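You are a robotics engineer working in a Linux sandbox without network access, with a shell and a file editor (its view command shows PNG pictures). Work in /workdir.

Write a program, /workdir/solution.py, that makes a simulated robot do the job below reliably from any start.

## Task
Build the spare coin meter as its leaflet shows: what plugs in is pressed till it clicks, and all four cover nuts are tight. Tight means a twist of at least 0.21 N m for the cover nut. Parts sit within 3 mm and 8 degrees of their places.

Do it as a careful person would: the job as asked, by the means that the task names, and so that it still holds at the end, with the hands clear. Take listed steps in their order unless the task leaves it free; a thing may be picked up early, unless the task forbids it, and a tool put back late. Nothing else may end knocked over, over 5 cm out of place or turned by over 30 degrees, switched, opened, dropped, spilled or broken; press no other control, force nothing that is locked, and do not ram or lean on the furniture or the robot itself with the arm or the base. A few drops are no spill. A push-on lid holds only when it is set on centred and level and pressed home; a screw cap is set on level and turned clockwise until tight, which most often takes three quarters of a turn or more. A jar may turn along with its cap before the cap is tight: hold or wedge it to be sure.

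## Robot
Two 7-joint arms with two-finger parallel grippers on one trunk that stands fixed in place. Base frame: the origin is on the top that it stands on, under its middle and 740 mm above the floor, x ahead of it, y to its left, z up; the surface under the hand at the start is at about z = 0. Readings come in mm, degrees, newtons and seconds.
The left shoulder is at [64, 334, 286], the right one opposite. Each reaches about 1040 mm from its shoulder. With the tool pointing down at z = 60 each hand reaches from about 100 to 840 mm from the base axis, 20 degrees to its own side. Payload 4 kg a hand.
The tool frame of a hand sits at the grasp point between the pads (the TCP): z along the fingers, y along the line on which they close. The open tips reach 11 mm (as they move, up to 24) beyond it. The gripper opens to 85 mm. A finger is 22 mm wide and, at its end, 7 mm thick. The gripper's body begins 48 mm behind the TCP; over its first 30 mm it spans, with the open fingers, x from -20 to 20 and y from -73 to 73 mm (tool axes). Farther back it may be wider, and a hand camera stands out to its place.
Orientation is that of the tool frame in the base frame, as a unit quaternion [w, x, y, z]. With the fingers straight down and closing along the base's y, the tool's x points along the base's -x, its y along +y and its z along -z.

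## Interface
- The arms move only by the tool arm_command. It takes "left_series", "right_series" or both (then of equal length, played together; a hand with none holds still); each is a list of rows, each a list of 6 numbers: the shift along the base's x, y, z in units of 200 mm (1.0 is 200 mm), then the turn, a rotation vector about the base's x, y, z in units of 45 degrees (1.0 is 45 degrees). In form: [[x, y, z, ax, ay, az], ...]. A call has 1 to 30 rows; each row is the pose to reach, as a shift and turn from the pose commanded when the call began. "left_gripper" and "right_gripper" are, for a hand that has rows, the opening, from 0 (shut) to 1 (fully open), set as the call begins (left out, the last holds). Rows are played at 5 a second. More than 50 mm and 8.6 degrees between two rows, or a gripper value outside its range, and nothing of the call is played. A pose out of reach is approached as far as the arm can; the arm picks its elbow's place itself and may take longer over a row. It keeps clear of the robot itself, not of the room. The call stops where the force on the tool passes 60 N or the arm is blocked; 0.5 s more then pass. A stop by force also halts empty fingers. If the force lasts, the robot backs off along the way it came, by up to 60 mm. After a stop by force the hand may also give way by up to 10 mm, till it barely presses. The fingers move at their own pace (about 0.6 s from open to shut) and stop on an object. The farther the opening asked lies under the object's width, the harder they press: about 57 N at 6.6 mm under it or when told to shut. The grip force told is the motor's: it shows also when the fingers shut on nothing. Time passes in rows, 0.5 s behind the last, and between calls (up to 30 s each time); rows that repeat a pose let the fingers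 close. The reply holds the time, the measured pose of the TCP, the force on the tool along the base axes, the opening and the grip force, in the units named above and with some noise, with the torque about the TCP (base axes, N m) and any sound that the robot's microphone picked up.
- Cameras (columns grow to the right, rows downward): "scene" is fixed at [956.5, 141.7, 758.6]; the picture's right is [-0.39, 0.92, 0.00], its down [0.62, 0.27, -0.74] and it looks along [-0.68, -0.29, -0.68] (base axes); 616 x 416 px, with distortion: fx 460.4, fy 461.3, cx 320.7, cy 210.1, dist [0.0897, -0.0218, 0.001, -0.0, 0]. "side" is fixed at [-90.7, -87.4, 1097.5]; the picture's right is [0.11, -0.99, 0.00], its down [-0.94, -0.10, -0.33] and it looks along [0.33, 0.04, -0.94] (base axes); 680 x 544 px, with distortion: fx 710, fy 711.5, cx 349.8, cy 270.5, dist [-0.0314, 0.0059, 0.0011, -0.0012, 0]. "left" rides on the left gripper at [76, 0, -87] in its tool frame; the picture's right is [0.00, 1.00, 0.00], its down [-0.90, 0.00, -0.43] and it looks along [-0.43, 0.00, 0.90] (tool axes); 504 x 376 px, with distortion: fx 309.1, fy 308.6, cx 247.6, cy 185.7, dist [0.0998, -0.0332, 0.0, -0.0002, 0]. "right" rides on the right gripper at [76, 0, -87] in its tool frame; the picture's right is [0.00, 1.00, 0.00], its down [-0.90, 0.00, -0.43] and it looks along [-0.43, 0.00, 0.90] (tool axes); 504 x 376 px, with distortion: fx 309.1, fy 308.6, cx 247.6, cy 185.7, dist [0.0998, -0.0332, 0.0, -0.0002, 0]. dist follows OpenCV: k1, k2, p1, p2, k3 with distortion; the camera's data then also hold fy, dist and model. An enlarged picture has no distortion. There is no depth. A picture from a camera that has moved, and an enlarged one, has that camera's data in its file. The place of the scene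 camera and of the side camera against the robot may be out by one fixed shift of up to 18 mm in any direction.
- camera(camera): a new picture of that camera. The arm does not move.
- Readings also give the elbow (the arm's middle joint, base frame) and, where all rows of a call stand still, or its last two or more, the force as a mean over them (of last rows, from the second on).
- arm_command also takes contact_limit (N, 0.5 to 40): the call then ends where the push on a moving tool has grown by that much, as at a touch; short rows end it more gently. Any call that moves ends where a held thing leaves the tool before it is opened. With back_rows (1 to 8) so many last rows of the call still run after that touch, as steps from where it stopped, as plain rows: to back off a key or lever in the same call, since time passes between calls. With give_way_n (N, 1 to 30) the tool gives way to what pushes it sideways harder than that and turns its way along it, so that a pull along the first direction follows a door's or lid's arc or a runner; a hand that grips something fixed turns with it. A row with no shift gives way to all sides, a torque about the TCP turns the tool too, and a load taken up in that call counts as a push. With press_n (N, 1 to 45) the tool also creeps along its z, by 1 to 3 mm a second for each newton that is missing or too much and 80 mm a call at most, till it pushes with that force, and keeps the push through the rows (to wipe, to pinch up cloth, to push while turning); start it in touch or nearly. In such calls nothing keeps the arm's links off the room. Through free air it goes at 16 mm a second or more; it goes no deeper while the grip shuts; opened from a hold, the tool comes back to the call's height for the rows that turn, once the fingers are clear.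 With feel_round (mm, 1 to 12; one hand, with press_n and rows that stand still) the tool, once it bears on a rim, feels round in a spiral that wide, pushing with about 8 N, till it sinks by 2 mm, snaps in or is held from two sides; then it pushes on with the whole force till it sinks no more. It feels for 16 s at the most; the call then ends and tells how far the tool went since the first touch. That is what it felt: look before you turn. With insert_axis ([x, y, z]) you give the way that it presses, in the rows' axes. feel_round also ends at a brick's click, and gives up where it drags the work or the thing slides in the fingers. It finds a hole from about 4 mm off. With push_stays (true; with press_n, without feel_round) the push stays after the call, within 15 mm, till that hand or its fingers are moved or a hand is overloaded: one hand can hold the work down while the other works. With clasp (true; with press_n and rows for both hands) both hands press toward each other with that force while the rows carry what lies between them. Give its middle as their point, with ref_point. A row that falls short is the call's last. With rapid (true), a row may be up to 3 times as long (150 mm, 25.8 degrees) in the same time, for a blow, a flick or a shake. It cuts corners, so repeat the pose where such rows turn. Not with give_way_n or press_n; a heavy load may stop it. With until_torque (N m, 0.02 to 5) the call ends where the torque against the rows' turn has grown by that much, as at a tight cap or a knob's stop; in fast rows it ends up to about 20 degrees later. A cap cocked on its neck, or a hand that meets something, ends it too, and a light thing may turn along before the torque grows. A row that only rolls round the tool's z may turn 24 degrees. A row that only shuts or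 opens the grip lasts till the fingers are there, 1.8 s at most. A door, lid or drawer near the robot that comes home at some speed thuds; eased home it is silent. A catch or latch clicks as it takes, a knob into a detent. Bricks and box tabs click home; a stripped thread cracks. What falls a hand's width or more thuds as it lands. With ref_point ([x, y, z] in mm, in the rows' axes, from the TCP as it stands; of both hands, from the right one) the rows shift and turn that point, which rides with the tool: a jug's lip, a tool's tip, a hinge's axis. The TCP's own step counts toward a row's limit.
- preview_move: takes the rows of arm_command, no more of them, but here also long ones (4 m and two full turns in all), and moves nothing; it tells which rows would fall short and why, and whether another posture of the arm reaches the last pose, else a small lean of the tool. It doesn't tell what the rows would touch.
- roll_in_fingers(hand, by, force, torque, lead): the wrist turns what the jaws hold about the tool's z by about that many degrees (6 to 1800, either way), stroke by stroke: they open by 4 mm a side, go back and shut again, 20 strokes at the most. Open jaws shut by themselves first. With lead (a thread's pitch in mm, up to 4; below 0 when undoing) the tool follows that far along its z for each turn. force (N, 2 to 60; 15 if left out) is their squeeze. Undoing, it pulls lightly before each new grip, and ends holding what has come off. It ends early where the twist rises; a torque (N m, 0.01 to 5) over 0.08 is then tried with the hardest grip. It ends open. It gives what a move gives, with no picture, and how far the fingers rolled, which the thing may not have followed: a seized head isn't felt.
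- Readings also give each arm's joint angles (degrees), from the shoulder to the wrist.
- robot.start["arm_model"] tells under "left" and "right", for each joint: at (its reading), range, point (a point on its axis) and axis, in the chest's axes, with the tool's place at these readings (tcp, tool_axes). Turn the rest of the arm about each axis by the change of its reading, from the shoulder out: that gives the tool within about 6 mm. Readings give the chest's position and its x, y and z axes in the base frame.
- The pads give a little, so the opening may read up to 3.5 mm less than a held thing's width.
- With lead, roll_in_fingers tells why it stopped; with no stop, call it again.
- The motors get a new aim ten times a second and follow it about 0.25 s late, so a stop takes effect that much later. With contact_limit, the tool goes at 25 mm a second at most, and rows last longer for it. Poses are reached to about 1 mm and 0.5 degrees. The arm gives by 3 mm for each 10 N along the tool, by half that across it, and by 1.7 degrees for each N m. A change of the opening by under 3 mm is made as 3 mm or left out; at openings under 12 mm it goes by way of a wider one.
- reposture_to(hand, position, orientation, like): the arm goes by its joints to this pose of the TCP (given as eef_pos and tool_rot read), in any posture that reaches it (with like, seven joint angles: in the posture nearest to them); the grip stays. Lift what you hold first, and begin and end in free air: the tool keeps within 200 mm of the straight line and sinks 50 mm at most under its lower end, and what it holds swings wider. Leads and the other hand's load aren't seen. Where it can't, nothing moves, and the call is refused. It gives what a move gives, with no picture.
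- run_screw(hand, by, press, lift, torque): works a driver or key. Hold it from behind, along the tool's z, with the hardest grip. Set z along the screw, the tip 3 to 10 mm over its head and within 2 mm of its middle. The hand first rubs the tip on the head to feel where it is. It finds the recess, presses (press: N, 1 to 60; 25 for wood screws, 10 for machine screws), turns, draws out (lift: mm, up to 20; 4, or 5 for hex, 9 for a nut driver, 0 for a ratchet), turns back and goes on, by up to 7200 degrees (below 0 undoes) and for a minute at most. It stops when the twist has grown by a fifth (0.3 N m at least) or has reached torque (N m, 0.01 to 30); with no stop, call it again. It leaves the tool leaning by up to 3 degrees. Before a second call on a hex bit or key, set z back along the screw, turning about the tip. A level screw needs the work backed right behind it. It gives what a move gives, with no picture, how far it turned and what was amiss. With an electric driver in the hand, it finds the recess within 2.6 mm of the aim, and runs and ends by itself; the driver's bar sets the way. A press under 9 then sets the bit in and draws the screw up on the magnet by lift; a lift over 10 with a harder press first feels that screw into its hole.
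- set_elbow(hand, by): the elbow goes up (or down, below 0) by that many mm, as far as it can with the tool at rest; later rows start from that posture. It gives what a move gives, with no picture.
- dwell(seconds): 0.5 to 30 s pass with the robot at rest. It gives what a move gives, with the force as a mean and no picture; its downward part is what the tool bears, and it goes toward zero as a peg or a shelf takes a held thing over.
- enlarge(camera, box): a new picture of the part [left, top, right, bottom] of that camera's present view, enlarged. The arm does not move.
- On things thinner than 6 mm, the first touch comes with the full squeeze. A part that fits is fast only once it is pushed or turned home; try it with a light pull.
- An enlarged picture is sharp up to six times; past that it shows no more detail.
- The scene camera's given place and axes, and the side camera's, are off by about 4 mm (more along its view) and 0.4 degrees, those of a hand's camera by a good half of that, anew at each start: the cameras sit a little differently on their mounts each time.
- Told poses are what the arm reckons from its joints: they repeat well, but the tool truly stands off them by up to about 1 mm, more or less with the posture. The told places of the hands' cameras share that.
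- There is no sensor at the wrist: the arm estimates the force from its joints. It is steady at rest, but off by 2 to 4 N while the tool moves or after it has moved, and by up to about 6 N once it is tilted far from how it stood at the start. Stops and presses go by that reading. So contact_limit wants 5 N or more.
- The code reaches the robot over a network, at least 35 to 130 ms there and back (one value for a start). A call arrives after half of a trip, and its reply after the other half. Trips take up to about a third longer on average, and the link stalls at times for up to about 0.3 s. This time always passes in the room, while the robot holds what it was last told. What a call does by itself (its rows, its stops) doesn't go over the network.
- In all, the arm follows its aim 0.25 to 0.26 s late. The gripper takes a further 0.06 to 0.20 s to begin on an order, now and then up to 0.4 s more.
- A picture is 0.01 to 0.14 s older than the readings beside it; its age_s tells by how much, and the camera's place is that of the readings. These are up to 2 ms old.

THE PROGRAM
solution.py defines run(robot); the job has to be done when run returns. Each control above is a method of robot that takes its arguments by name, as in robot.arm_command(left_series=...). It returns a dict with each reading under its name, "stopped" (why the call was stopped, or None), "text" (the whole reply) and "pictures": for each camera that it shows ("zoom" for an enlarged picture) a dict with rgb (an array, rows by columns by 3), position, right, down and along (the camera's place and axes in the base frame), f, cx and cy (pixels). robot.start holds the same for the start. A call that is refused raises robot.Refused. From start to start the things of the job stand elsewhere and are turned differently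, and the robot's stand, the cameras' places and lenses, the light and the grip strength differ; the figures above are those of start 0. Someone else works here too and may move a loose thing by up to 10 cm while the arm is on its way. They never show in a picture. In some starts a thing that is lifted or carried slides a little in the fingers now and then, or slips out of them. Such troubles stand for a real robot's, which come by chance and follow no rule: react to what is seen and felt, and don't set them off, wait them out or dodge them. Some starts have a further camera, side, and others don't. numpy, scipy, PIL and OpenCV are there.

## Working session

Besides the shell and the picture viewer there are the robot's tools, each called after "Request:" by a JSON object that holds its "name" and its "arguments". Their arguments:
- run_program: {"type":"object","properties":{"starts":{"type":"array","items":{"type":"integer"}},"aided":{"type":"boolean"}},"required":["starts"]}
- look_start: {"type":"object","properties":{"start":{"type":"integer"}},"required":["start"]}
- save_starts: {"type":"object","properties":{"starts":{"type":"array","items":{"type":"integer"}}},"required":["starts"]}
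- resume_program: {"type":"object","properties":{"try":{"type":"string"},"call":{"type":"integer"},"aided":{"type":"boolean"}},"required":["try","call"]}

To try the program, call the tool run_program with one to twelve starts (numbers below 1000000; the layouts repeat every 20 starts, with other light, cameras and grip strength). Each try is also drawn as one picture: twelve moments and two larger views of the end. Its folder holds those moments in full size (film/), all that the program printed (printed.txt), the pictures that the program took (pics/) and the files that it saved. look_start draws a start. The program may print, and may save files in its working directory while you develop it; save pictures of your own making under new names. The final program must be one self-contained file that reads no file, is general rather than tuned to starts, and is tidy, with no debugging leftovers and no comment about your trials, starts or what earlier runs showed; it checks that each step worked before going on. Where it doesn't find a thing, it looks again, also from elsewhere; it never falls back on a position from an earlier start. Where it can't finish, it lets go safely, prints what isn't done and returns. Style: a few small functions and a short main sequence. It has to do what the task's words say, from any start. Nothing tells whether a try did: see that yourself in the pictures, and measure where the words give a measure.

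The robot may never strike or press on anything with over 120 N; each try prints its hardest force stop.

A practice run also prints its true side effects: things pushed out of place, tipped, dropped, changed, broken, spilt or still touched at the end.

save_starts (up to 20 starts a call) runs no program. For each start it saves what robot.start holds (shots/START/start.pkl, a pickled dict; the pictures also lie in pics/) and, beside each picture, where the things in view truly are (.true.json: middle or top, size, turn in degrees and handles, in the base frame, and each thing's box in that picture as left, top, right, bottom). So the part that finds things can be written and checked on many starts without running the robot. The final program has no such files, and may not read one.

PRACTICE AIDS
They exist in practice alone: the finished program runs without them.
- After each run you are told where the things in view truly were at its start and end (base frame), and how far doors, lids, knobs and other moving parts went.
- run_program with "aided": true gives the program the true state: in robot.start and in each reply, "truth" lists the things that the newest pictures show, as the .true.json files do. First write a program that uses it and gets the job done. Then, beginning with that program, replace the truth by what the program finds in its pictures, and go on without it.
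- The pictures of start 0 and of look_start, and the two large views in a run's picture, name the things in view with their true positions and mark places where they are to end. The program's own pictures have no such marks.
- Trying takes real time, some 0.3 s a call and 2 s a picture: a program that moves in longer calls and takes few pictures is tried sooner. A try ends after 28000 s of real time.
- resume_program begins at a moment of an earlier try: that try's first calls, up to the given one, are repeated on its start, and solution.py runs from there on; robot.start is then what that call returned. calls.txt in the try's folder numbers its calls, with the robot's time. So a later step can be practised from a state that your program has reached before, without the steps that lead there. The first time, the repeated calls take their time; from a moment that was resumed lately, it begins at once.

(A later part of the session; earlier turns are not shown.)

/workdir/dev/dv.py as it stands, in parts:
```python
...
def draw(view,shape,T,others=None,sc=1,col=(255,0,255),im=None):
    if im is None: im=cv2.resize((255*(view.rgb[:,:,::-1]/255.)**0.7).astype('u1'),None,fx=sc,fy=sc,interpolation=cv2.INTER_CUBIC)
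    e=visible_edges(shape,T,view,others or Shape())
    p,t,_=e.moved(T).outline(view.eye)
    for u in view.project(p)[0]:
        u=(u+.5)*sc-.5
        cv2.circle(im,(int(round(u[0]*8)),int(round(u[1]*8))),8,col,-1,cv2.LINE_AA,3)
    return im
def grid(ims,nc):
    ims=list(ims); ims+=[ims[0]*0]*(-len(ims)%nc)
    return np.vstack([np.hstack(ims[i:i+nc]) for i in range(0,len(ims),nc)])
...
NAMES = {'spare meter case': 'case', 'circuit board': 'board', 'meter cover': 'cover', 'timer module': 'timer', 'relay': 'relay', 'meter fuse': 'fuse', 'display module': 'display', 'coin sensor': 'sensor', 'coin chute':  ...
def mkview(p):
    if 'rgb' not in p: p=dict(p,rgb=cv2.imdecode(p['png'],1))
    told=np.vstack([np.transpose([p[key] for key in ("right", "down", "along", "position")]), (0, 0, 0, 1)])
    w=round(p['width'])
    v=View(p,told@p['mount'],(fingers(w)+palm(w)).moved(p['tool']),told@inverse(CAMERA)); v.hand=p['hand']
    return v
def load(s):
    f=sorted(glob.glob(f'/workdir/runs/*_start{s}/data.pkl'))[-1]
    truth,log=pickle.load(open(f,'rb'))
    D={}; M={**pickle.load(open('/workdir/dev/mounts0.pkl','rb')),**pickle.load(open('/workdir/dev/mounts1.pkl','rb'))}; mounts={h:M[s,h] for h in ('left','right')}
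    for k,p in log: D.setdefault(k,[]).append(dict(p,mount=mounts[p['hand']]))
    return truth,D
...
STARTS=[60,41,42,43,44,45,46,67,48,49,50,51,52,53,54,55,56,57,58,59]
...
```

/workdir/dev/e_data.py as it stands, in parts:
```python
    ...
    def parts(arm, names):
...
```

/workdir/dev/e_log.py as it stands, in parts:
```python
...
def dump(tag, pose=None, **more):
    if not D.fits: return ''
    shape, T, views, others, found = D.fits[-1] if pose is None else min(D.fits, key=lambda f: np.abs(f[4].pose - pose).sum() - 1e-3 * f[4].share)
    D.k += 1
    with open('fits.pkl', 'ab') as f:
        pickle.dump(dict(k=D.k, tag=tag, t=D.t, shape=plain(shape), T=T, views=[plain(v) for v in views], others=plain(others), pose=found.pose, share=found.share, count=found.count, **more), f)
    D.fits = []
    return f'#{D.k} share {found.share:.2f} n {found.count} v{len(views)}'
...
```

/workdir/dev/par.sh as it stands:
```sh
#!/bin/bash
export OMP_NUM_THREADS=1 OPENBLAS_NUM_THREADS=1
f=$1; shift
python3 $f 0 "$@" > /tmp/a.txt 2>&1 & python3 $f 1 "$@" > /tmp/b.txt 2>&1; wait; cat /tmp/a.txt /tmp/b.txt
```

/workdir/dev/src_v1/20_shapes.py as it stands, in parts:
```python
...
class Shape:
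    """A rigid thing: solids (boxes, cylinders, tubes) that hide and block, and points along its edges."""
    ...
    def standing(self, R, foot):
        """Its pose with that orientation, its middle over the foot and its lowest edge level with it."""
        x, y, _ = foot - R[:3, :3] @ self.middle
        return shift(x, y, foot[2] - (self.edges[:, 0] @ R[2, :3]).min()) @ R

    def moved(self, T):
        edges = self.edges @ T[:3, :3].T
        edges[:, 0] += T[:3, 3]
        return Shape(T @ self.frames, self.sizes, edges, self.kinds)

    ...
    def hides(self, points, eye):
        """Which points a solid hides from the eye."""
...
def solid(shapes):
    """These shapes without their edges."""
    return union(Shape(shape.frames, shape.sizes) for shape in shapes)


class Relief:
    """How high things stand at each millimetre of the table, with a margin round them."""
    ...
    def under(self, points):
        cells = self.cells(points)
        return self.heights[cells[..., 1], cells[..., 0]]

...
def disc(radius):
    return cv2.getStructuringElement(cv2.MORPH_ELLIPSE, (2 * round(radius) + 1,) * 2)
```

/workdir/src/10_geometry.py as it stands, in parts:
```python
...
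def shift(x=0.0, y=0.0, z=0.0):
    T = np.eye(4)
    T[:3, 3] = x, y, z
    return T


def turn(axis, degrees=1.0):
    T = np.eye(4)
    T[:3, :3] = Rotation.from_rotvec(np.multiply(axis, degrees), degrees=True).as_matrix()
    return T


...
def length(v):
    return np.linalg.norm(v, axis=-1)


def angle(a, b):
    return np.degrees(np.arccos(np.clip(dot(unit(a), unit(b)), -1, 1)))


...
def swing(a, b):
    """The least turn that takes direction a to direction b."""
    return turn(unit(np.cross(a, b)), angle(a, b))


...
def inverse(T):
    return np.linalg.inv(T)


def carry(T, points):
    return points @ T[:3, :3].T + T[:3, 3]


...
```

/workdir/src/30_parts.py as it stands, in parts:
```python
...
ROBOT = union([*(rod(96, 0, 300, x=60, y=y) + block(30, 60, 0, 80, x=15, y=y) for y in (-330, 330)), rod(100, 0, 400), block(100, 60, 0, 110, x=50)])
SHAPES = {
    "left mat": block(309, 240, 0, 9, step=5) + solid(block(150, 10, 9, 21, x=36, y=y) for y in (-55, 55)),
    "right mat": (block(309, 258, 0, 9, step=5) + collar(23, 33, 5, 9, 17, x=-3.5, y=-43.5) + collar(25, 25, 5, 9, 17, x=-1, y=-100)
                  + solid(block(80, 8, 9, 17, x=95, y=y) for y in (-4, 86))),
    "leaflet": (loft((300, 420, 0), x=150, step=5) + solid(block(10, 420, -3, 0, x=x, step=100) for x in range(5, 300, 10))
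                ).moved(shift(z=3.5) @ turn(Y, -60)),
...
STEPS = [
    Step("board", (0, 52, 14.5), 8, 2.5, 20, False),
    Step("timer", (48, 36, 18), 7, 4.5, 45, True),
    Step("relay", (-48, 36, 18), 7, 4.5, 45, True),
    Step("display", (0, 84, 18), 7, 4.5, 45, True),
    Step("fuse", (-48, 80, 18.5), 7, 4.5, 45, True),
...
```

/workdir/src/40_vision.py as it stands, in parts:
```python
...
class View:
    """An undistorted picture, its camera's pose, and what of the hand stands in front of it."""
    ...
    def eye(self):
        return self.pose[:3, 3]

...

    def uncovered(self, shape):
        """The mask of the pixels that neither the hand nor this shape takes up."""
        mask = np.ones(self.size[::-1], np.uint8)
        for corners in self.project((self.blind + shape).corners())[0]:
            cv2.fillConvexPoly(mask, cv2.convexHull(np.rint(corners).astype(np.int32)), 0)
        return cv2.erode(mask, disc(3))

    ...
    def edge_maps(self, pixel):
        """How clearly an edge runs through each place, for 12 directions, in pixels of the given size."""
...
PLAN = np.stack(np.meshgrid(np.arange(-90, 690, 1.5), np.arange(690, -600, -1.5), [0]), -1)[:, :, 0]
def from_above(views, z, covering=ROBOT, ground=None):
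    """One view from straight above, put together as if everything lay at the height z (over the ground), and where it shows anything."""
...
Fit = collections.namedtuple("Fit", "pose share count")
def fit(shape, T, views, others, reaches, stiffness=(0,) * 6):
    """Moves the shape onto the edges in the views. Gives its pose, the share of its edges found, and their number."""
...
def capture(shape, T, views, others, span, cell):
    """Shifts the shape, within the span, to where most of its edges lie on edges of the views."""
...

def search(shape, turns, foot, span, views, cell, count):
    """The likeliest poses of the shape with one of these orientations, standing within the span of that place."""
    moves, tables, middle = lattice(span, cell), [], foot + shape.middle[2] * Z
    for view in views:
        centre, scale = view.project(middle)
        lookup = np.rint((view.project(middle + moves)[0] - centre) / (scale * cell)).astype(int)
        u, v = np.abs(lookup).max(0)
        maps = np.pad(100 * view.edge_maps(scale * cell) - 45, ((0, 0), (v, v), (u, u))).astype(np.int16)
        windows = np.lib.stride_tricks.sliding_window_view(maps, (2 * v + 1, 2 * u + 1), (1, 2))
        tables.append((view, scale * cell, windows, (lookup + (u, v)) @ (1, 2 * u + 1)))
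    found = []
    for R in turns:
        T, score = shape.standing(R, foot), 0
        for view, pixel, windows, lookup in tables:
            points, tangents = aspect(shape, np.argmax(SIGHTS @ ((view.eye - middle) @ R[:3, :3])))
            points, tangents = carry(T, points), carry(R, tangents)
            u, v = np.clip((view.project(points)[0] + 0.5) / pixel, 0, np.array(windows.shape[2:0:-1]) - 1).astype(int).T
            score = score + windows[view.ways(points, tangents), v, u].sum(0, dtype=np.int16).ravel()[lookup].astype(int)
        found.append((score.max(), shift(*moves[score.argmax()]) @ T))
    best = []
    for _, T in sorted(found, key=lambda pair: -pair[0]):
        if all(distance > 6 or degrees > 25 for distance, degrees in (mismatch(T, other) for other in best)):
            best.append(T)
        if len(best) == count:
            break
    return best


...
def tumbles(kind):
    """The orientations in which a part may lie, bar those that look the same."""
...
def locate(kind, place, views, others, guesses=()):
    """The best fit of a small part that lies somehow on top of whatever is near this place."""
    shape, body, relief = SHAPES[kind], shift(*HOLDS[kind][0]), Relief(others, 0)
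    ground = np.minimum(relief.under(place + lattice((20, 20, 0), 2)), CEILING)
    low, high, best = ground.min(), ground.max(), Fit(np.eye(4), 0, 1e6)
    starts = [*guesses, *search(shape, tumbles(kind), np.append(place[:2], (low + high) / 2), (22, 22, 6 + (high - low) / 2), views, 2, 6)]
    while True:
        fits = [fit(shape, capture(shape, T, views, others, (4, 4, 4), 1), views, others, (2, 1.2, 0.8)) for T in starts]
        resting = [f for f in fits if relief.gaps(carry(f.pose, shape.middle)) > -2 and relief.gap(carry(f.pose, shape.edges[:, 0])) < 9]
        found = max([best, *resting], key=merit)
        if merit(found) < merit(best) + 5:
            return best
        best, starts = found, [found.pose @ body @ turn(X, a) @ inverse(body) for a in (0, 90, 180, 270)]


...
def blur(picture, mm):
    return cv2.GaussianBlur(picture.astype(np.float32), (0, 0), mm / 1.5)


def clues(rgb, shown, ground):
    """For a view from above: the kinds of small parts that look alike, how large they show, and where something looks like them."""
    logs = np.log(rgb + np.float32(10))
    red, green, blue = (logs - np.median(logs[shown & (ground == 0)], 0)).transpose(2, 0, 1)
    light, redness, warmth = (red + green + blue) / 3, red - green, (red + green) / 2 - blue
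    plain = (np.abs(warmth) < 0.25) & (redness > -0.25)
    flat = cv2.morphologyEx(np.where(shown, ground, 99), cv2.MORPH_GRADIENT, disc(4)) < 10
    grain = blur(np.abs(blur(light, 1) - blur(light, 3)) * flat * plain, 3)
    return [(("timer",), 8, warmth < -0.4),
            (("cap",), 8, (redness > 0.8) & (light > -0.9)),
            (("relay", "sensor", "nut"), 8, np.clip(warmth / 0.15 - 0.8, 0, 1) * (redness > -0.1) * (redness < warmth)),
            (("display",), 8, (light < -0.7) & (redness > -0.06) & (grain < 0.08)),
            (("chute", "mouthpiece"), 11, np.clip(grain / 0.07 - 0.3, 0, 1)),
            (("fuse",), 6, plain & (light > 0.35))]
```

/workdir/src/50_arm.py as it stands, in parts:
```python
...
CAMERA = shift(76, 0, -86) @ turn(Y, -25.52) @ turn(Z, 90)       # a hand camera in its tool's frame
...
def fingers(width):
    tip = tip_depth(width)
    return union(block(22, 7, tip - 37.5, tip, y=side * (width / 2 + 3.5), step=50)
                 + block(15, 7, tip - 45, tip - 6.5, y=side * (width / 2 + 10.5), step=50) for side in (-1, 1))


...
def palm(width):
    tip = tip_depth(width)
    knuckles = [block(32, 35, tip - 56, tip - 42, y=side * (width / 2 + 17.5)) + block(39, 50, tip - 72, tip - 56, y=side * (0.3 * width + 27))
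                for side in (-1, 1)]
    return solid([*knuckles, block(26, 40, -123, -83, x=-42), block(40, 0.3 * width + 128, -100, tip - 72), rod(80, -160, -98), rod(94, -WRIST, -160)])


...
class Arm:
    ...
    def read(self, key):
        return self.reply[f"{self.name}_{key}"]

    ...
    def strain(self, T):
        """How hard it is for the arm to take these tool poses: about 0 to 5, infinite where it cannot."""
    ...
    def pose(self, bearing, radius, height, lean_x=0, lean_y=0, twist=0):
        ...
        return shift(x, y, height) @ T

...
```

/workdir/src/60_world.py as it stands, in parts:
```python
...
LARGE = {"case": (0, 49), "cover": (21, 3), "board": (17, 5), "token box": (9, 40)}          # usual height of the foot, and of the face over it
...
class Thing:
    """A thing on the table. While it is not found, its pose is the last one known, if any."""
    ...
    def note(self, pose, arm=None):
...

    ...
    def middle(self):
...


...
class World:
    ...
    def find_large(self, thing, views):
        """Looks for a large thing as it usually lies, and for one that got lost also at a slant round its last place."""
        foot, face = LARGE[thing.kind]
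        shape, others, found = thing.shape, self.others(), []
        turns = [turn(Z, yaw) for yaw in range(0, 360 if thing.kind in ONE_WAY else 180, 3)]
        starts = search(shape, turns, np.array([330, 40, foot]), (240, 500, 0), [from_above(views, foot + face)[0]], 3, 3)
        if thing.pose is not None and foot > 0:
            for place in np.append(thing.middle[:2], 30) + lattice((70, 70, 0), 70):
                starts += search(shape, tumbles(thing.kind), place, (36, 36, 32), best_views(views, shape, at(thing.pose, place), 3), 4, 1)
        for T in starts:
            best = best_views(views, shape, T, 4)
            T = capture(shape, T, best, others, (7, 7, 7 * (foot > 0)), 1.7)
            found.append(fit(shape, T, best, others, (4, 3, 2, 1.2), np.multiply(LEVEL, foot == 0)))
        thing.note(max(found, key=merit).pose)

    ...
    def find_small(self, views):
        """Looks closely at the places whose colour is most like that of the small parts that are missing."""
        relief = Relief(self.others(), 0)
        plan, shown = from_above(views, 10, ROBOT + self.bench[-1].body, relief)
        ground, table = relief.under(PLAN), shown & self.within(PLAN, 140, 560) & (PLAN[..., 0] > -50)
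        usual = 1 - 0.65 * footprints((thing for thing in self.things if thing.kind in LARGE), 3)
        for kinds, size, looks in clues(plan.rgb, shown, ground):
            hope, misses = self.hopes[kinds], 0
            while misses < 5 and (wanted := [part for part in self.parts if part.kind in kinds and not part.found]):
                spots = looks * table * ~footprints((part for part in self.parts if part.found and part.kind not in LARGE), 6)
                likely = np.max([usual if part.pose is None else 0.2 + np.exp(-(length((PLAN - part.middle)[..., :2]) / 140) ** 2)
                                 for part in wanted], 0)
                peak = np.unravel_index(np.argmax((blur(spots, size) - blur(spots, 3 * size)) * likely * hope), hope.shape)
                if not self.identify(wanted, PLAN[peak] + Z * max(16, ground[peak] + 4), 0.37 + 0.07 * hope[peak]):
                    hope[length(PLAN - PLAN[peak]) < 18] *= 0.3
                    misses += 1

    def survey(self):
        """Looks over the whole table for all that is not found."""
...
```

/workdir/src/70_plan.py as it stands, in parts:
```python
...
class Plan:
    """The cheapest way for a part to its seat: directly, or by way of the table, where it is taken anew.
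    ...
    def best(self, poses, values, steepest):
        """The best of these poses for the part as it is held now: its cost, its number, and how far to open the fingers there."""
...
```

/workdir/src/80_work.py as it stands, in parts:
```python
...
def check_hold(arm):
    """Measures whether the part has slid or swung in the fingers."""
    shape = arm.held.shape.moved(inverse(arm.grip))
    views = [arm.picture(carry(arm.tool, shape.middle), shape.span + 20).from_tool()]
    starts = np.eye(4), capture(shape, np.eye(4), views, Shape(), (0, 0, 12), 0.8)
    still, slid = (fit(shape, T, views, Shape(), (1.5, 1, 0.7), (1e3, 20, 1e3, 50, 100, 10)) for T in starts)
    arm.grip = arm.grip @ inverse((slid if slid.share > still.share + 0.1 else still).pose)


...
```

```bash
cd /workdir && sed -i 's/slid.share > still.share + 0.1 /slid.share > still.share + 0.05 /' src/80_work.py && cat > dev/p1.py <<'EOF'
# offline survey with stored views
exec(open('/workdir/dev/dv.py').read())
class R: start={'pictures':{'left':None,'right':None}}
res={}
for s in STARTS[int(sys.argv[1])::2]:
    t,D=load(s); t0=time.time()
    w=World(R()); V=[mkview(p) for p in D['survey']]
    w.sweep=lambda arm:[v for v in V if v.hand==arm.name]
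    keys=[k for k in D if isinstance(k,tuple) and k[0] not in LARGE]; log=[]
    def cu(arm,target,size,others):
        k=min(keys,key=lambda k:length(np.array(k[1:3])-target[:2])); d=length(np.array(k[1:3])-target[:2])
        if d>22: log.append(f'false{target[:2].round()}'); return []
        if d>14: log.append(f'{k[0]} off {d:.0f}')
        V=[mkview(p) for p in D[k]]
        if len(V)<2: log.append(f'{k[0]} views {len(V)}')
        return V
    w.close_up=cu
    _l=locate; sh=[]
    def locate(kind,*a):
        f=_l(kind,*a); sh.append((f.share,kind)); return f
    w.survey(); locate=_l
    for th in w.things:
        if not th.found: log.append('MISSING '+th.kind); continue
        x=min((x for x in t if NAMES[x['name']]==th.kind),key=lambda x:length(th.middle-x['centre']))
        e=length(th.middle-x['centre']); tl=angle(th.pose[:3,2],Z)
        if e>5 or abs(tl-x['tilt'])>6: log.append(f'BAD {th.kind} {e:.0f} {tl:.0f}/{x["tilt"]}')
    print(s%20,log,round(time.time()-t0),[f'{k[:3]}{v:.2f}' for v,k in sh if .34<v<.5],flush=True)
    res[s]=([(b.kind,b.pose) for b in w.bench],w.meter.pose,[(b.kind,b.pose,b.seen_by and b.seen_by.name) for b in w.parts if b.found],t)
pickle.dump(res,open(f'/workdir/dev/worldB{sys.argv[1]}.pkl','wb'))
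EOF
(time dev/par.sh dev/p1.py) > /tmp/p1.txt 2>&1 &
sleep 570; cat /tmp/a.txt /tmp/b.txt
```

```text
0 [] 80 ['fus0.49']
2 [] 77 []
4 ['timer off 14', 'false[ 358. -362.]', 'chute off 19', 'BAD token box 6 1/0'] 72 []
6 [] 70 ['nut0.46']
8 [] 74 ['mou0.46']
10 [] 78 []
12 ['nut views 1', 'false[ 309. -315.]', 'false[ 315. -369.]', 'false[ 316. -298.]', 'false[ 418. -384.]', 'false[ 327. -130.]', 'false[ 609. -212.]', 'false[542. 212.]', 'false[573. 210.]', 'MISSING fuse', 'MISSING nut'] 73 []
1 ['BAD token box 6 1/0'] 82 ['nut0.35']
3 ['false[ 358. -165.]', 'chute off 19'] 81 ['chu0.35']
5 [] 73 []
7 ['false[ 440. -315.]', 'false[ 358. -364.]'] 72 ['rel0.35']
9 ['chute off 16'] 67 ['nut0.35']
11 [] 70 []
13 ['false[ 130. -105.]', 'chute off 15'] 54 []
```

```bash
cd /workdir && sleep 200; cat /tmp/p1.txt | tail -12; cat > dev/r4.py <<'EOF'
exec(open('/workdir/dev/dv.py').read())
W={**pickle.load(open('/workdir/dev/worldB0.pkl','rb')),**pickle.load(open('/workdir/dev/worldB1.pkl','rb'))}
for s in (41,44):
    print([(carry(T,SHAPES[k].middle)) for k,T,n in W[s][2] if k=='token box'],[x['centre'] for x in W[s][3] if x['name']=='token box'])
s=52; t,D=load(s); bench,meter,loose,t=W[s]
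others=ROBOT+solid([SHAPES[k].moved(T) for k,T,*_ in [*bench,('case',meter),*loose]])
k=[k for k in D if k[0]=='meter fuse' or k[0]=='fuse'][0]; V=[mkview(p) for p in D[k]]
print(k,[x for x in t if 'fuse' in x['name']])
f=locate('fuse',np.array(k[1:4],float),V,others); print(f.share,f.count,carry(f.pose,SHAPES['fuse'].middle))
ims=[draw(v,SHAPES['fuse'],f.pose,others) for v in V]
cv2.imwrite('/workdir/dev/m.png',grid(ims,3))
EOF
python3 dev/r4.py
```

```text
5 [] 73 []
7 ['false[ 440. -315.]', 'false[ 358. -364.]'] 72 ['rel0.35']
9 ['chute off 16'] 67 ['nut0.35']
11 [] 70 []
13 ['false[ 130. -105.]', 'chute off 15'] 54 []
15 [] 73 []
17 ['nut views 1', 'false[ 358. -364.]', 'false[ 446. -278.]', 'nut views 1', 'false[ 218. -459.]', 'MISSING nut'] 57 []
19 ['false[-33. -60.]', 'false[650. -62.]', 'false[627. -58.]'] 81 ['rel0.36', 'fus0.43', 'fus0.43']

real	12m32.973s
user	24m2.414s
sys	0m6.276s
[array([ 300.97, -105.55,   23.12])] [[300.0, -106.0, 29.0]]
[array([ 363.79, -257.63,   23.41])] [[362.0, -258.0, 29.0]]
('fuse', 248.0, -121.0, 9.0) [{'name': 'meter fuse', 'centre': [248.0, -121.0, 9.0], 'size': [18.0, 18.0, 27.0], 'yaw': 104.0, 'tilt': 90, 'foot_top_z': [-3.0, 21.0]}]
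0 1000000.0 [ 0.  -0.  12.8]
```

View /workdir/dev/m.png

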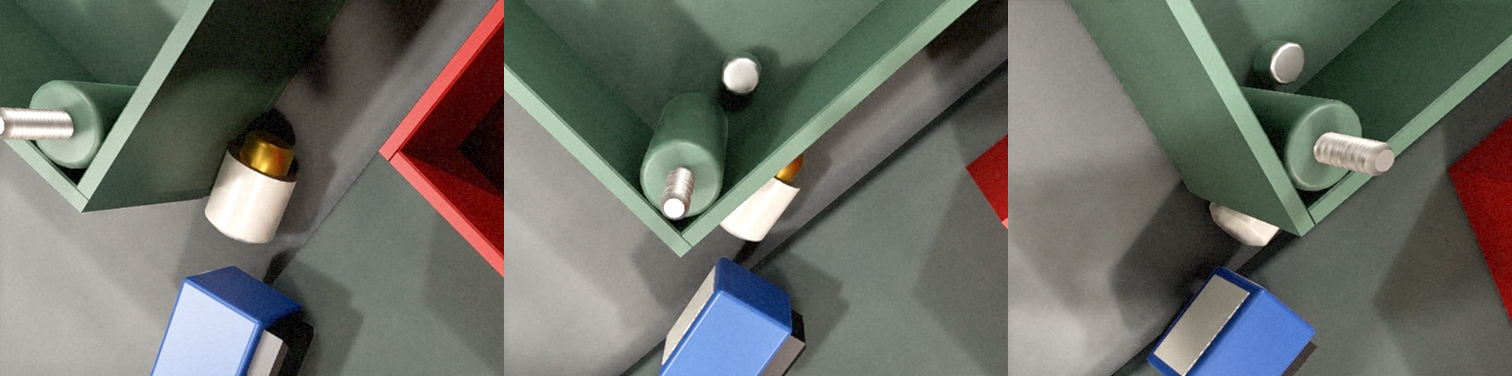

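```bash
cd /workdir && cat > dev/sub.py <<'EOF'
def sub(path, old, new, count=1):
    path='/workdir/'+path
    s=open(path).read(); assert s.count(old)>=1, (path, old); open(path,'w').write(s.replace(old,new,count))
EOF
python3 - <<'EOF'
exec(open('/workdir/dev/sub.py').read())
p='src/40_vision.py'
sub(p,'def search(shape, turns, foot, span, views, cell, count):','def search(shape, turns, foot, span, views, cell, count, others=Shape()):')
sub(p,'''    found = []
    for R in turns:
        T, score = shape.standing(R, foot), 0
''','''    shown = functools.cache(lambda view, height: ~others.hides(foot + moves + height * Z, view.eye))
    found = []
    for R in turns:
        T, score = shape.standing(R, foot), 0
        height = 4 * round((carry(T, shape.middle) - foot)[2] / 4)
''')
sub(p,'''.ravel()[lookup].astype(int)''','''.ravel()[lookup].astype(int) * shown(view, height)''')
sub(p,'''    starts = [*guesses, *search(shape, tumbles(kind), np.append(place[:2], (low + high) / 2), (22, 22, 6 + (high - low) / 2), views, 2, 6)]
''','''    foot, span = np.append(place[:2], (low + high) / 2), (22, 22, 6 + (high - low) / 2)
    starts = [*guesses, *search(shape, tumbles(kind), foot, span, views, 2, 6, others)]
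''')
sub('src/60_world.py','max(found, key=merit).pose','max(found, key=lambda f: f.share * f.count / (f.count + 100)).pose')
sub('src/60_world.py','0.37 + 0.07 * hope','0.37 + 0.05 * hope')
EOF
time python3 dev/r4.py
cat > dev/r5.py <<'EOF'
# composites of live runs' sweeps
exec(open('/workdir/dev/dv.py').read())
import json,os
def sweeps(run):
    out=[];cur=[]
    for f in sorted(glob.glob(f'/workdir/runs/{run}/pics/*_zoom.json'),key=lambda f:int(os.path.basename(f).split('_')[0])):
        p=json.load(open(f))
        if abs(p['f']-318)<15 and p['position'][2]>415 and p['position'][2]<440:
            p['rgb']=cv2.imread(f[:-4]+'png')[:,:,::-1].copy()
            told=np.vstack([np.transpose([p[key] for key in ("right", "down", "along", "position")]), (0, 0, 0, 1)]); tool=told@inverse(CAMERA)
            cur.append(View(p,told,(fingers(85)+palm(85)).moved(tool),tool))
            if len(cur)==14: out.append(cur); cur=[]
    return out
out={}
for run in ('024_start3','024_start1'):
    S=sweeps(run); print(len(S))
    st=pickle.load(open(f'/workdir/runs/{run}/states.pkl','rb'))
    things=[*st['bench'],st['meter'],*[x for x in st['loose'] if x[0] in LARGE]]
    others=ROBOT+solid(SHAPES[x[0]].moved(x[1]) for x in things); relief=Relief(others,0); leaf=st['bench'][-1][1]
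    plan,shown=from_above(S[0],10,ROBOT+SHAPES['leaflet'].moved(leaf),relief)
    x,y,_=np.moveaxis(carry(inverse(leaf),PLAN),-1,0)
    t=load(40+int(run[-1]))[0]
    out[1000+int(run[-1])]=(plan.rgb,shown,relief.under(PLAN),(x<140)&(abs(y)<560),t)
pickle.dump(out,open('/workdir/dev/comp2.pkl','wb'))
cv2.imwrite('/workdir/dev/m.png',grid([np.rot90(v[0][:,:,::-1]).copy() for v in out.values()],2))
EOF
python3 dev/r5.py
```

```text
[array([ 300.97, -105.55,   23.12])] [[300.0, -106.0, 29.0]]
[array([ 363.79, -257.63,   23.41])] [[362.0, -258.0, 29.0]]
('fuse', 248.0, -121.0, 9.0) [{'name': 'meter fuse', 'centre': [248.0, -121.0, 9.0], 'size': [18.0, 18.0, 27.0], 'yaw': 104.0, 'tilt': 90, 'foot_top_z': [-3.0, 21.0]}]
0.23854278314321137 172 [ 225.93 -142.36   28.35]
13
8
real	0m4.055s
user	0m4.068s
sys	0m0.144s
```

View /workdir/dev/m.png

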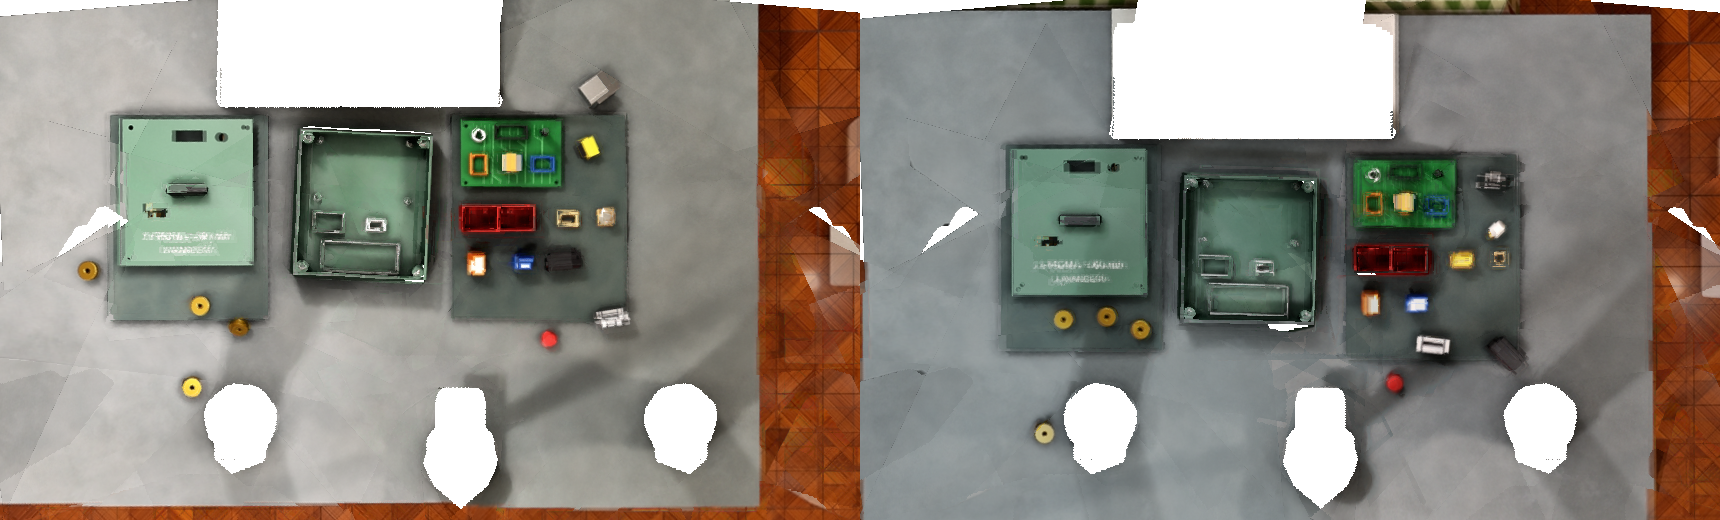

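```bash
cd /workdir && cat >> dev/r4.py <<'EOF'
shape=SHAPES['fuse']
for span,z in ((8,4),(31,25),(39,33)):
    print(span)
    for T in search(shape,tumbles('fuse'),np.array([248,-121,z]),(22,22,span),V,2,6,others):
        f=fit(shape, capture(shape, T, V, others, (4, 4, 4), 1), V, others, (2, 1.2, 0.8))
        print(carry(T,shape.middle),T[:3,2],carry(f.pose,shape.middle),round(f.share,2),f.count)
EOF
python3 dev/r4.py | tail -21
cat > dev/r6.py <<'EOF'
exec(open('/workdir/dev/dv.py').read())
C={}
for k in range(3): C.update(pickle.load(open(f'/workdir/dev/comp{k}.pkl','rb')))
def variants(rgb,shown,ground):
    logs = np.log(rgb + np.float32(10))
    red, green, blue = (logs - np.median(logs[shown & (ground == 0)], 0)).transpose(2, 0, 1)
    light, redness, warmth = (red + green + blue) / 3, red - green, (red + green) / 2 - blue
    plain = (np.abs(warmth) < 0.25) & (redness > -0.25)
    brass=np.clip(blur(np.clip(warmth / 0.15 - 0.8, 0, 1) * (redness > -0.1),8)*10,0,1)
    local=light-blur(light*shown,20)/(blur(shown,20)+1e-3)
    yield plain & (light > 0.35)
    yield plain*np.clip(local/0.4-0.3,0,1)*np.clip(light/0.3+0.3,0,1)
    yield plain*np.clip(local/0.4-0.3,0,1)*np.clip(light/0.3+0.3,0,1)*(0.5+0.5*brass)
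    yield plain*np.clip(local/0.6,0,1)*np.clip(light/0.4+0.5,0,1)
for s in C:
    rgb,shown,ground,within,t=C[s]; line=f'{s%20:2d}:'
    likely = shown * within * (PLAN[..., 0] > -50)
    taken=np.zeros_like(shown); near=None
    for x in t:
        k=NAMES.get(x['name']); d=length(PLAN[...,:2]-x['centre'][:2])
        if k=='fuse': near=d<14
        elif k and k not in LARGE: taken|=d<max(x['size'])/2+8
    for looks in variants(rgb,shown,ground):
        spots=looks*likely*~taken; sc=(blur(spots,6)-blur(spots,18))*np.where(cv2.dilate(ground,disc(2))>18,.35,1)
        line+=f' | {sc[near].max():.2f} {sc[~near].max():.2f}'
    print(line)
EOF
python3 dev/r6.py
```

```text
8
[ 264.   -101.     11.37] [-0.47 -0.53 -0.71] [ 260.76 -101.79    7.83] 0.24 133
[ 264.   -101.     10.15] [ 0.09 -0.86 -0.5 ] [ 263.71 -100.94    9.64] 0.19 148
[ 266.   -101.     10.68] [ 0.08 -0.25 -0.97] [266.9  -98.98   6.22] 0.17 140
[268.   -99.    16.15] [ 0.43 -0.75 -0.5 ] [ 268.37 -101.52   14.68] 0.15 167
[ 248.  -125.    12.8] [0.87 0.   0.5 ] [ 247.86 -124.55   12.24] 0.3 143
[ 242.   -125.      7.95] [ 0.88  0.39 -0.26] [ 240.5  -124.03    7.22] 0.22 182
31
[ 246.   -103.     47.15] [-0.43 -0.75 -0.5 ] [ 245.   -103.45   43.59] 0.14 161
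[ 226.   -143.     29.14] [-0.94 -0.2   0.26] [ 225.79 -143.3    27.85] 0.24 164
[ 246.   -103.     48.37] [-0.57 -0.42 -0.71] [ 245.2  -100.78   43.67] 0.24 174
[252.   -99.    56.37] [-0.07 -0.7  -0.71] [ 249.14 -100.12   55.5 ] 0.17 228
[ 262.   -101.     11.15] [-0.58 -0.64 -0.5 ] [ 260.58 -102.73   10.59] 0.17 141
[ 256.   -131.     29.14] [ 0.1  -0.96  0.26] [ 253.49 -131.37   26.38] 0.18 196
39
[ 242.   -105.     55.94] [-0.67 -0.74  0.  ] [ 244.18 -100.57   53.96] 0.2 211
[ 246.   -103.     51.15] [-0.58 -0.64 -0.5 ] [ 245.51 -100.68   48.34] 0.21 226
[ 246.   -103.     47.15] [-0.27 -0.82 -0.5 ] [ 246.12 -102.82   44.28] 0.17 173
[ 258.   -131.     27.14] [ 0.1  -0.96  0.26] [ 257.14 -130.95   26.12] 0.2 186
[252.   -99.    56.37] [ 0.07 -0.7  -0.71] [ 250.66 -100.12   53.48] 0.17 221
[ 226.   -143.     29.14] [-0.94 -0.2   0.26] [ 225.79 -143.3    27.85] 0.24 164
 0: | 0.53 0.38 | 0.60 0.25 | 0.50 0.13 | 0.60 0.26
 2: | 0.56 0.15 | 0.62 0.24 | 0.49 0.12 | 0.61 0.23
 4: | 0.59 0.34 | 0.62 0.36 | 0.48 0.20 | 0.62 0.36
 6: | 0.53 0.24 | 0.60 0.33 | 0.49 0.19 | 0.60 0.32
 8: | 0.58 0.37 | 0.63 0.43 | 0.50 0.24 | 0.63 0.44
10: | 0.57 0.27 | 0.63 0.33 | 0.51 0.18 | 0.63 0.33
12: | 0.46 0.18 | 0.54 0.24 | 0.44 0.12 | 0.54 0.22
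14: | 0.53 0.18 | 0.63 0.27 | 0.50 0.14 | 0.64 0.27
16: | 0.61 0.27 | 0.65 0.32 | 0.49 0.16 | 0.63 0.29
18: | 0.55 0.24 | 0.62 0.33 | 0.49 0.18 | 0.61 0.33
 1: | 0.55 0.19 | 0.63 0.30 | 0.49 0.15 | 0.63 0.30
 3: | 0.50 0.17 | 0.64 0.25 | 0.64 0.24 | 0.63 0.24
 5: | 0.59 0.54 | 0.63 0.41 | 0.47 0.22 | 0.63 0.42
 7: | 0.60 0.20 | 0.63 0.25 | 0.46 0.16 | 0.63 0.25
 9: | 0.59 0.24 | 0.63 0.31 | 0.48 0.16 | 0.62 0.30
11: | 0.55 0.34 | 0.61 0.40 | 0.49 0.25 | 0.61 0.40
13: | 0.60 0.38 | 0.62 0.41 | 0.48 0.22 | 0.62 0.41
15: | 0.39 0.13 | 0.58 0.18 | 0.58 0.17 | 0.59 0.22
17: | 0.46 0.18 | 0.57 0.27 | 0.57 0.14 | 0.58 0.28
19: | 0.59 0.29 | 0.64 0.34 | 0.64 0.34 | 0.64 0.35
 3: | 0.15 0.41 | 0.54 0.29 | 0.54 0.19 | 0.52 0.28
 1: | 0.59 0.16 | 0.64 0.24 | 0.50 0.13 | 0.64 0.24
```

```bash
cd /workdir && python3 - <<'EOF'
exec(open('/workdir/dev/sub.py').read())
p='src/40_vision.py'
sub(p,'''    shown = functools.cache(lambda view, height: ~others.hides(foot + moves + height * Z, view.eye))
''','')
sub(p,'''        height = 4 * round((carry(T, shape.middle) - foot)[2] / 4)
''','')
sub(p,''' * shown(view, height)''','')
sub(p,'''        maps = np.pad(100 * view.edge_maps(scale * cell) - 45, ((0, 0), (v, v), (u, u))).astype(np.int16)
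''','''        maps = 100 * view.edge_maps(scale * cell) - 45
        maps *= view.in_sight((np.dstack(np.indices(maps.shape[1:])[::-1]) + 0.5) * scale * cell, middle[2], others)
        maps = np.pad(maps, ((0, 0), (v, v), (u, u))).astype(np.int16)
''')
sub(p,'''    def uncovered(self, shape):''','''    def in_sight(self, pixels, z, others):
        """At which of these pixels nothing hides the level z."""
        rays = ((pixels - self.centre) / self.f) @ self.pose[:3, :2].T + self.pose[:3, 2]
        points = self.eye + rays * (z - self.eye[2]) / rays[..., 2:]
        return ~(self.blind + others).hides(points.reshape(-1, 3), self.eye).reshape(points.shape[:-1])

    def uncovered(self, shape):''')
sub(p,'''    low, high, best = ground.min(), ground.max(), Fit(np.eye(4), 0, 1e6)
    foot, span = np.append(place[:2], (low + high) / 2), (22, 22, 6 + (high - low) / 2)
    starts = [*guesses, *search(shape, tumbles(kind), foot, span, views, 2, 6, others)]
''','''    starts, best = list(guesses), Fit(np.eye(4), 0, 1e6)
    for z in np.arange(ground.min() + 2, ground.max() + 8, 16):
        starts += search(shape, tumbles(kind), np.append(place[:2], z), (22, 22, 8), views, 2, 6, others)
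''')
sub(p,'''    return [(("timer",)''','''    contrast = light - blur(light * shown, 20) / (blur(shown, 20) + 1e-3)
    return [(("timer",)''')
sub(p,'''plain & (light > 0.35))''','''plain * np.clip(contrast / 0.4 - 0.3, 0, 1) * np.clip(light / 0.3 + 0.3, 0, 1))''')
EOF
time python3 dev/r4.py | tail -22 | head -8
```

```text
0.5113668826699556 157 [ 250.07 -121.74    7.42]
8
[ 246.  -123.     8.8] [0.85 0.18 0.5 ] [ 247.2  -123.32   11.94] 0.19 133
[ 244.   -123.      8.94] [0.98 0.21 0.  ] [ 243.66 -123.29    7.44] 0.38 172
[ 248.   -121.      6.14] [-0.94 -0.2   0.26] [ 249.7  -121.4     8.69] 0.28 145
[ 250.   -121.      8.94] [-0.98 -0.21  0.  ] [ 250.07 -121.74    7.42] 0.51 157
[ 262.   -115.     13.95] [-0.1   0.96 -0.26] [ 262.26 -114.86   14.56] 0.25 150
[ 246.   -125.      7.95] [-0.3   0.92 -0.26] [ 245.46 -125.52   10.07] 0.27 185
real	0m12.741s
user	0m12.765s
sys	0m0.092s
```

```bash
cd /workdir && cat > dev/p5.py <<'EOF'
# offline planner
exec(open('/workdir/dev/dv.py').read())
W={**pickle.load(open('/workdir/dev/worldB0.pkl','rb')),**pickle.load(open('/workdir/dev/worldB1.pkl','rb'))}
class R: start={'pictures':{'left':None,'right':None}}
def world(s):
    bench,meter,loose,t=W[s]; w=World(R()); arms={a.name:a for a in w.arms}
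    w.bench=[Thing(*b) for b in bench]; w.meter.note(meter)
    for k,T,n in loose: next(p for p in w.parts if p.kind==k and not p.found).note(T,arms.get(n))
    for x in t:
        k=NAMES[x['name']]; want=[p for p in w.parts if p.kind==k and not p.found]
        if want and min(length(th.middle-x['centre']) for th in w.parts if th.found)>10:
            R_=swing(Z,np.array([-.98,-.21,0])) if k=='fuse' else turn(Z,x['yaw'])
            want[0].note(shift(*x['centre'])@R_@shift(*-SHAPES[k].middle))
    for th in w.parts:
        if th.kind=='token box' and th.pose[2,3]<6 and th.pose[2,2]>.99: th.pose[2,3]=8
    return w
def simulate(w,part,step,tt):
    line=''
    for k in range(5):
        t0=time.time(); p=Plan(w,part,step,False)
        if p.cost>100: p=Plan(w,part,step,True); line+=' AWK'
        tt.append(time.time()-t0)
        if p.cost==np.inf: return line+' !!NOGRIP'
        a=p.arm; a.grip=p.grip; T=p.pose@p.grip
        line+=f' {a.name[0].upper()}{angle(T[:3,2],-Z):.0f}'+(f'[{p.opening-p.width:.0f}]' if p.opening-p.width<12 else '')+(f'(s{a.strain(T):.0f})' if a.strain(T)>2.5 else '')
        c,k,o=p.best(w.meter.pose@p.seats,0,12)
        if p.direct and c<np.inf: return line+(f'>[{o-p.width:.0f}]' if o-p.width<12 else '')+(f'>(c{c:.0f})' if c>5 else '')
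        c,k,o=p.best(p.places,np.minimum(p.values,200),66); part.note(p.places[k],a)
        line+=f'>{angle((part.pose@p.grip)[:3,2],-Z):.0f}'+('(back)' if k==0 else '')
    return line+' !!LOOP'
if __name__=='__main__':
  for s in STARTS[int(sys.argv[1])::2][:int(sys.argv[2])]:
    w=world(s); line=f'{s%20}:'; tt=[]
    for step in STEPS:
        part=min((th for th in w.parts if th.kind==step.kind),key=lambda th:length(th.middle-w.meter.middle))
        line+=' '+step.kind[:3]+simulate(w,part,step,tt)
        w.parts.remove(part); w.meter.shape+=part.shape.moved(shift(*step.seat))
    print(line,np.round([np.mean(tt),max(tt)],1),flush=True)
EOF
timeout 575 dev/par.sh dev/p5.py 10; cat /tmp/a.txt /tmp/b.txt | tail -0
```

```text
0: boa R0 tim R8>50 R0 rel R20>20 R30>60 R0 dis L40>50 L0>[6] fus AWK !!NOGRIP sen R2>0 R40>50 R0 chu R0 tok R0 cov L0 nut R0 nut R1 nut L30>30 L0 nut L30>30 L0 mou L40[6](s3)>50 L0 cap R28>30 R0 [1.9 4.8]
2: boa R1 tim R20>20 R40>50 R50>40 R0 rel R60(s4)>30 R0 dis R41>40 R50>40 R0>[6] fus AWK R30>60 R0>[4]>(c7) sen L28(s3)>60 L0 chu R21 tok R0 cov L0 nut AWK L2>20 L0 nut R1 nut L1 nut AWK L30>30 R0 mou L0 cap L1 [1.8 5.5]
4: boa R1 tim L0 rel R0 dis R29>60 L0>[6] fus L20>20 L50>40 L0>[4]>(c6) sen R30>60 R0 chu R0 tok R1 cov L0 nut L1[6] nut R0 nut L20>20 L0 nut AWK L26>40 R0 mou L0 cap L0 [1.1 2.7]
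6: boa L3 tim R5>20 L40>50 L0 rel R1>0 R30>60 R0 dis L30>60 L0>[6] fus AWK R0>0 L40>50 L0>[6] sen AWK R3>0 R40>50 R0 chu R0 tok R1 cov L0 nut R12>40 R60>30 R0 nut L21>20 L0 nut L20>20 L0 nut AWK !!NOGRIP mou L0 cap L1 [2.  9.8]
8: boa L1 tim R0 rel R1>0 L30>60 L0 dis R40>50 R0>[6] fus R31>60 R0>[4]>(c7) sen R1>0 L40>50 L0 chu R0 tok R1 cov L0 nut L0>0 R0 nut R1 nut AWK L31>30 L0 nut L22>20 L0 mou L8>50 L0 cap L1 [1.5 4.6]
10: boa L1 tim R30[6]>60 R0 rel R30>60 R0 dis R50>40 R0>[4]>(c7) fus R0>0 R30>60 R0>[4]>(c7) sen AWK R5[9]>10 R30>60 R0 chu R0 tok R2 cov L1 nut AWK L35>50 R0 nut R1 nut L21>20 L0 nut L15>10 L0 mou L0 cap R1 [1.7 7.1]
12: boa L0 tim L1>0 L50>40 L0 rel L39>50 R0 dis R10>10 R50>40 R0>[6] fus AWK !!NOGRIP sen R10[6]>10 R40>50 R0 chu R0 tok R1 cov L0 nut AWK L14>50 R0 nut R1 nut AWK L40>40 R0 nut AWK L40>40 R0 mou L0 cap L0 [1.7 4.4]
14: boa R2 tim R10>10 R40>50 R0 rel R16>30 R40>50 R0 dis L30>60 L0>[6] fus R15[6]>0 R40>50 R0>[4]>(c7) sen R0 chu R0 tok R1 cov L0 nut L0 nut R1 nut L0 nut L20>20 L0 mou R1 cap L1 [1.5 4. ]
16: boa R1 tim R39>50 R0 rel R30>60 R0 dis R40>50 R0>[6] fus R31>60 L0>[4]>(c6) sen R2>0 R40>50 R0 chu R0 tok R2 cov L0 nut L0 nut R1 nut R20>20 R0 nut R15>30 R0 mou R25>50 R0 cap L1 [1.4 4.4]
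18: boa R1 tim R29>60 R0 rel L34>50 L0 dis R48>40 R0>[6] fus AWK R20[6]>20 R30>60 R0>[4]>(c7) sen R4>10 R40>50 R0 chu R0 tok R0 cov L0 nut R1 nut R0 nut R1(s3) nut L21>20 L0 mou L0 cap L1 [1.4 4.1]
1: boa R1 tim R0 rel R0 dis L21>20 L40>50 L0>[6] fus R0>0 L30>60 L0>[4]>(c6) sen R1 chu R1 tok L1 cov L0 nut R1 nut R2 nut L20>20 L0 nut AWK !!NOGRIP mou L1 cap L2 [1.5 3.4]
3: boa L3 tim R0 rel R0 dis L30>60 L0>[4]>(c6) fus R0>[4]>(c7) sen R30>60 R0 chu R30>60 R0 tok L2 cov L1 nut L20>30 L60>30 L0 nut L21>20 L0 nut AWK L39>40 R0 nut L1 mou L0 cap L0 [1.3 3.3]
5: boa R0 tim R1[9]>0 L40>50 L0 rel R1>0 R50>40 R0 dis R20>20 R50>40 R0>[6] fus R40>50 R0>[4]>(c6) sen L29>60 L0 chu R0 tok R2 cov L0 nut R10>10 R0 nut R4 nut L22>20 L0 nut R1(s4) mou L8>50 R0 cap L1 [1.6 4.3]
7: boa R10 tim L1 rel R30>60 L50>40 L0 dis R30>60 R0>[6] fus R30>60 R0>[4]>(c6) sen R31>60 R0 chu R0 tok R0 cov L1 nut L0 nut R0 nut L30>30 L0 nut L30>30 L0 mou R34>50 R0 cap L1 [1.5 6.1]
9: boa R0 tim L0 rel R29>60 L0 dis R0>[6] fus AWK R20[4]>20 L30>60 R0>[6] sen R31>60 R0 chu R0 tok R0 cov L1 nut L0 nut R1 nut L21>20 L0 nut R2>40 R60>30 R0 mou R18(s6)>60 R0 cap L1 [1.3 3.9]
11: boa R1 tim R10>10 L30>60 L0 rel L29>60 L0 dis L0>[6] fus R1>0 L30>60 L0(s3)>[4]>(c6) sen L34(s4)>60 R0 chu R0 tok R0 cov L0 nut L61(s5)>10 L0 nut R0 nut R0 nut R20>20 R0 mou L0 cap L0 [1.5 4.3]
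13: boa R1 tim L0 rel R29>60 L0 dis R30>60 R0>[6] fus R41[9]>50 R0>[4]>(c6) sen R2>0 R40>50 R0 chu R0 tok R1 cov L0 nut AWK L32>50 L0 nut R1 nut R0 nut R20>20 R0 mou L0 cap L30>30 L0 [1.3 4.3]
15: boa R0 tim R40>50 R0 rel R30>60 R0 dis R50>40 R0>[6] fus R0>[4]>(c6) sen R31[6]>60 R0 chu R0 tok R0 cov L1 nut L1 nut R0 nut R0 nut L21>20 L0 mou L0 cap L1 [1.5 4.3]
17: boa R0 tim R30>60 R0 rel L30(s3)>60 L0 dis R40>50 R0>[6] fus R1>[4]>(c6) sen R1>0 R40>50 R0 chu R0 tok R1 cov L0 nut L0 nut R0 nut R1 nut R30>30 R0 mou R2 cap L1 [1.5 4.2]
19: boa L1 tim R1 rel R0[6]>0 L40>50 L0 dis L29>60 L0>[6] fus L32[6]>30 L30>60 L0>[4]>(c6) sen R1>0 L40>50 L0 chu R0 tok L1 cov L0 nut R0 nut L21>20 L0 nut L21>20 L0 nut L1 mou L1>20 L0 cap L1 [1.4 4.7]
```

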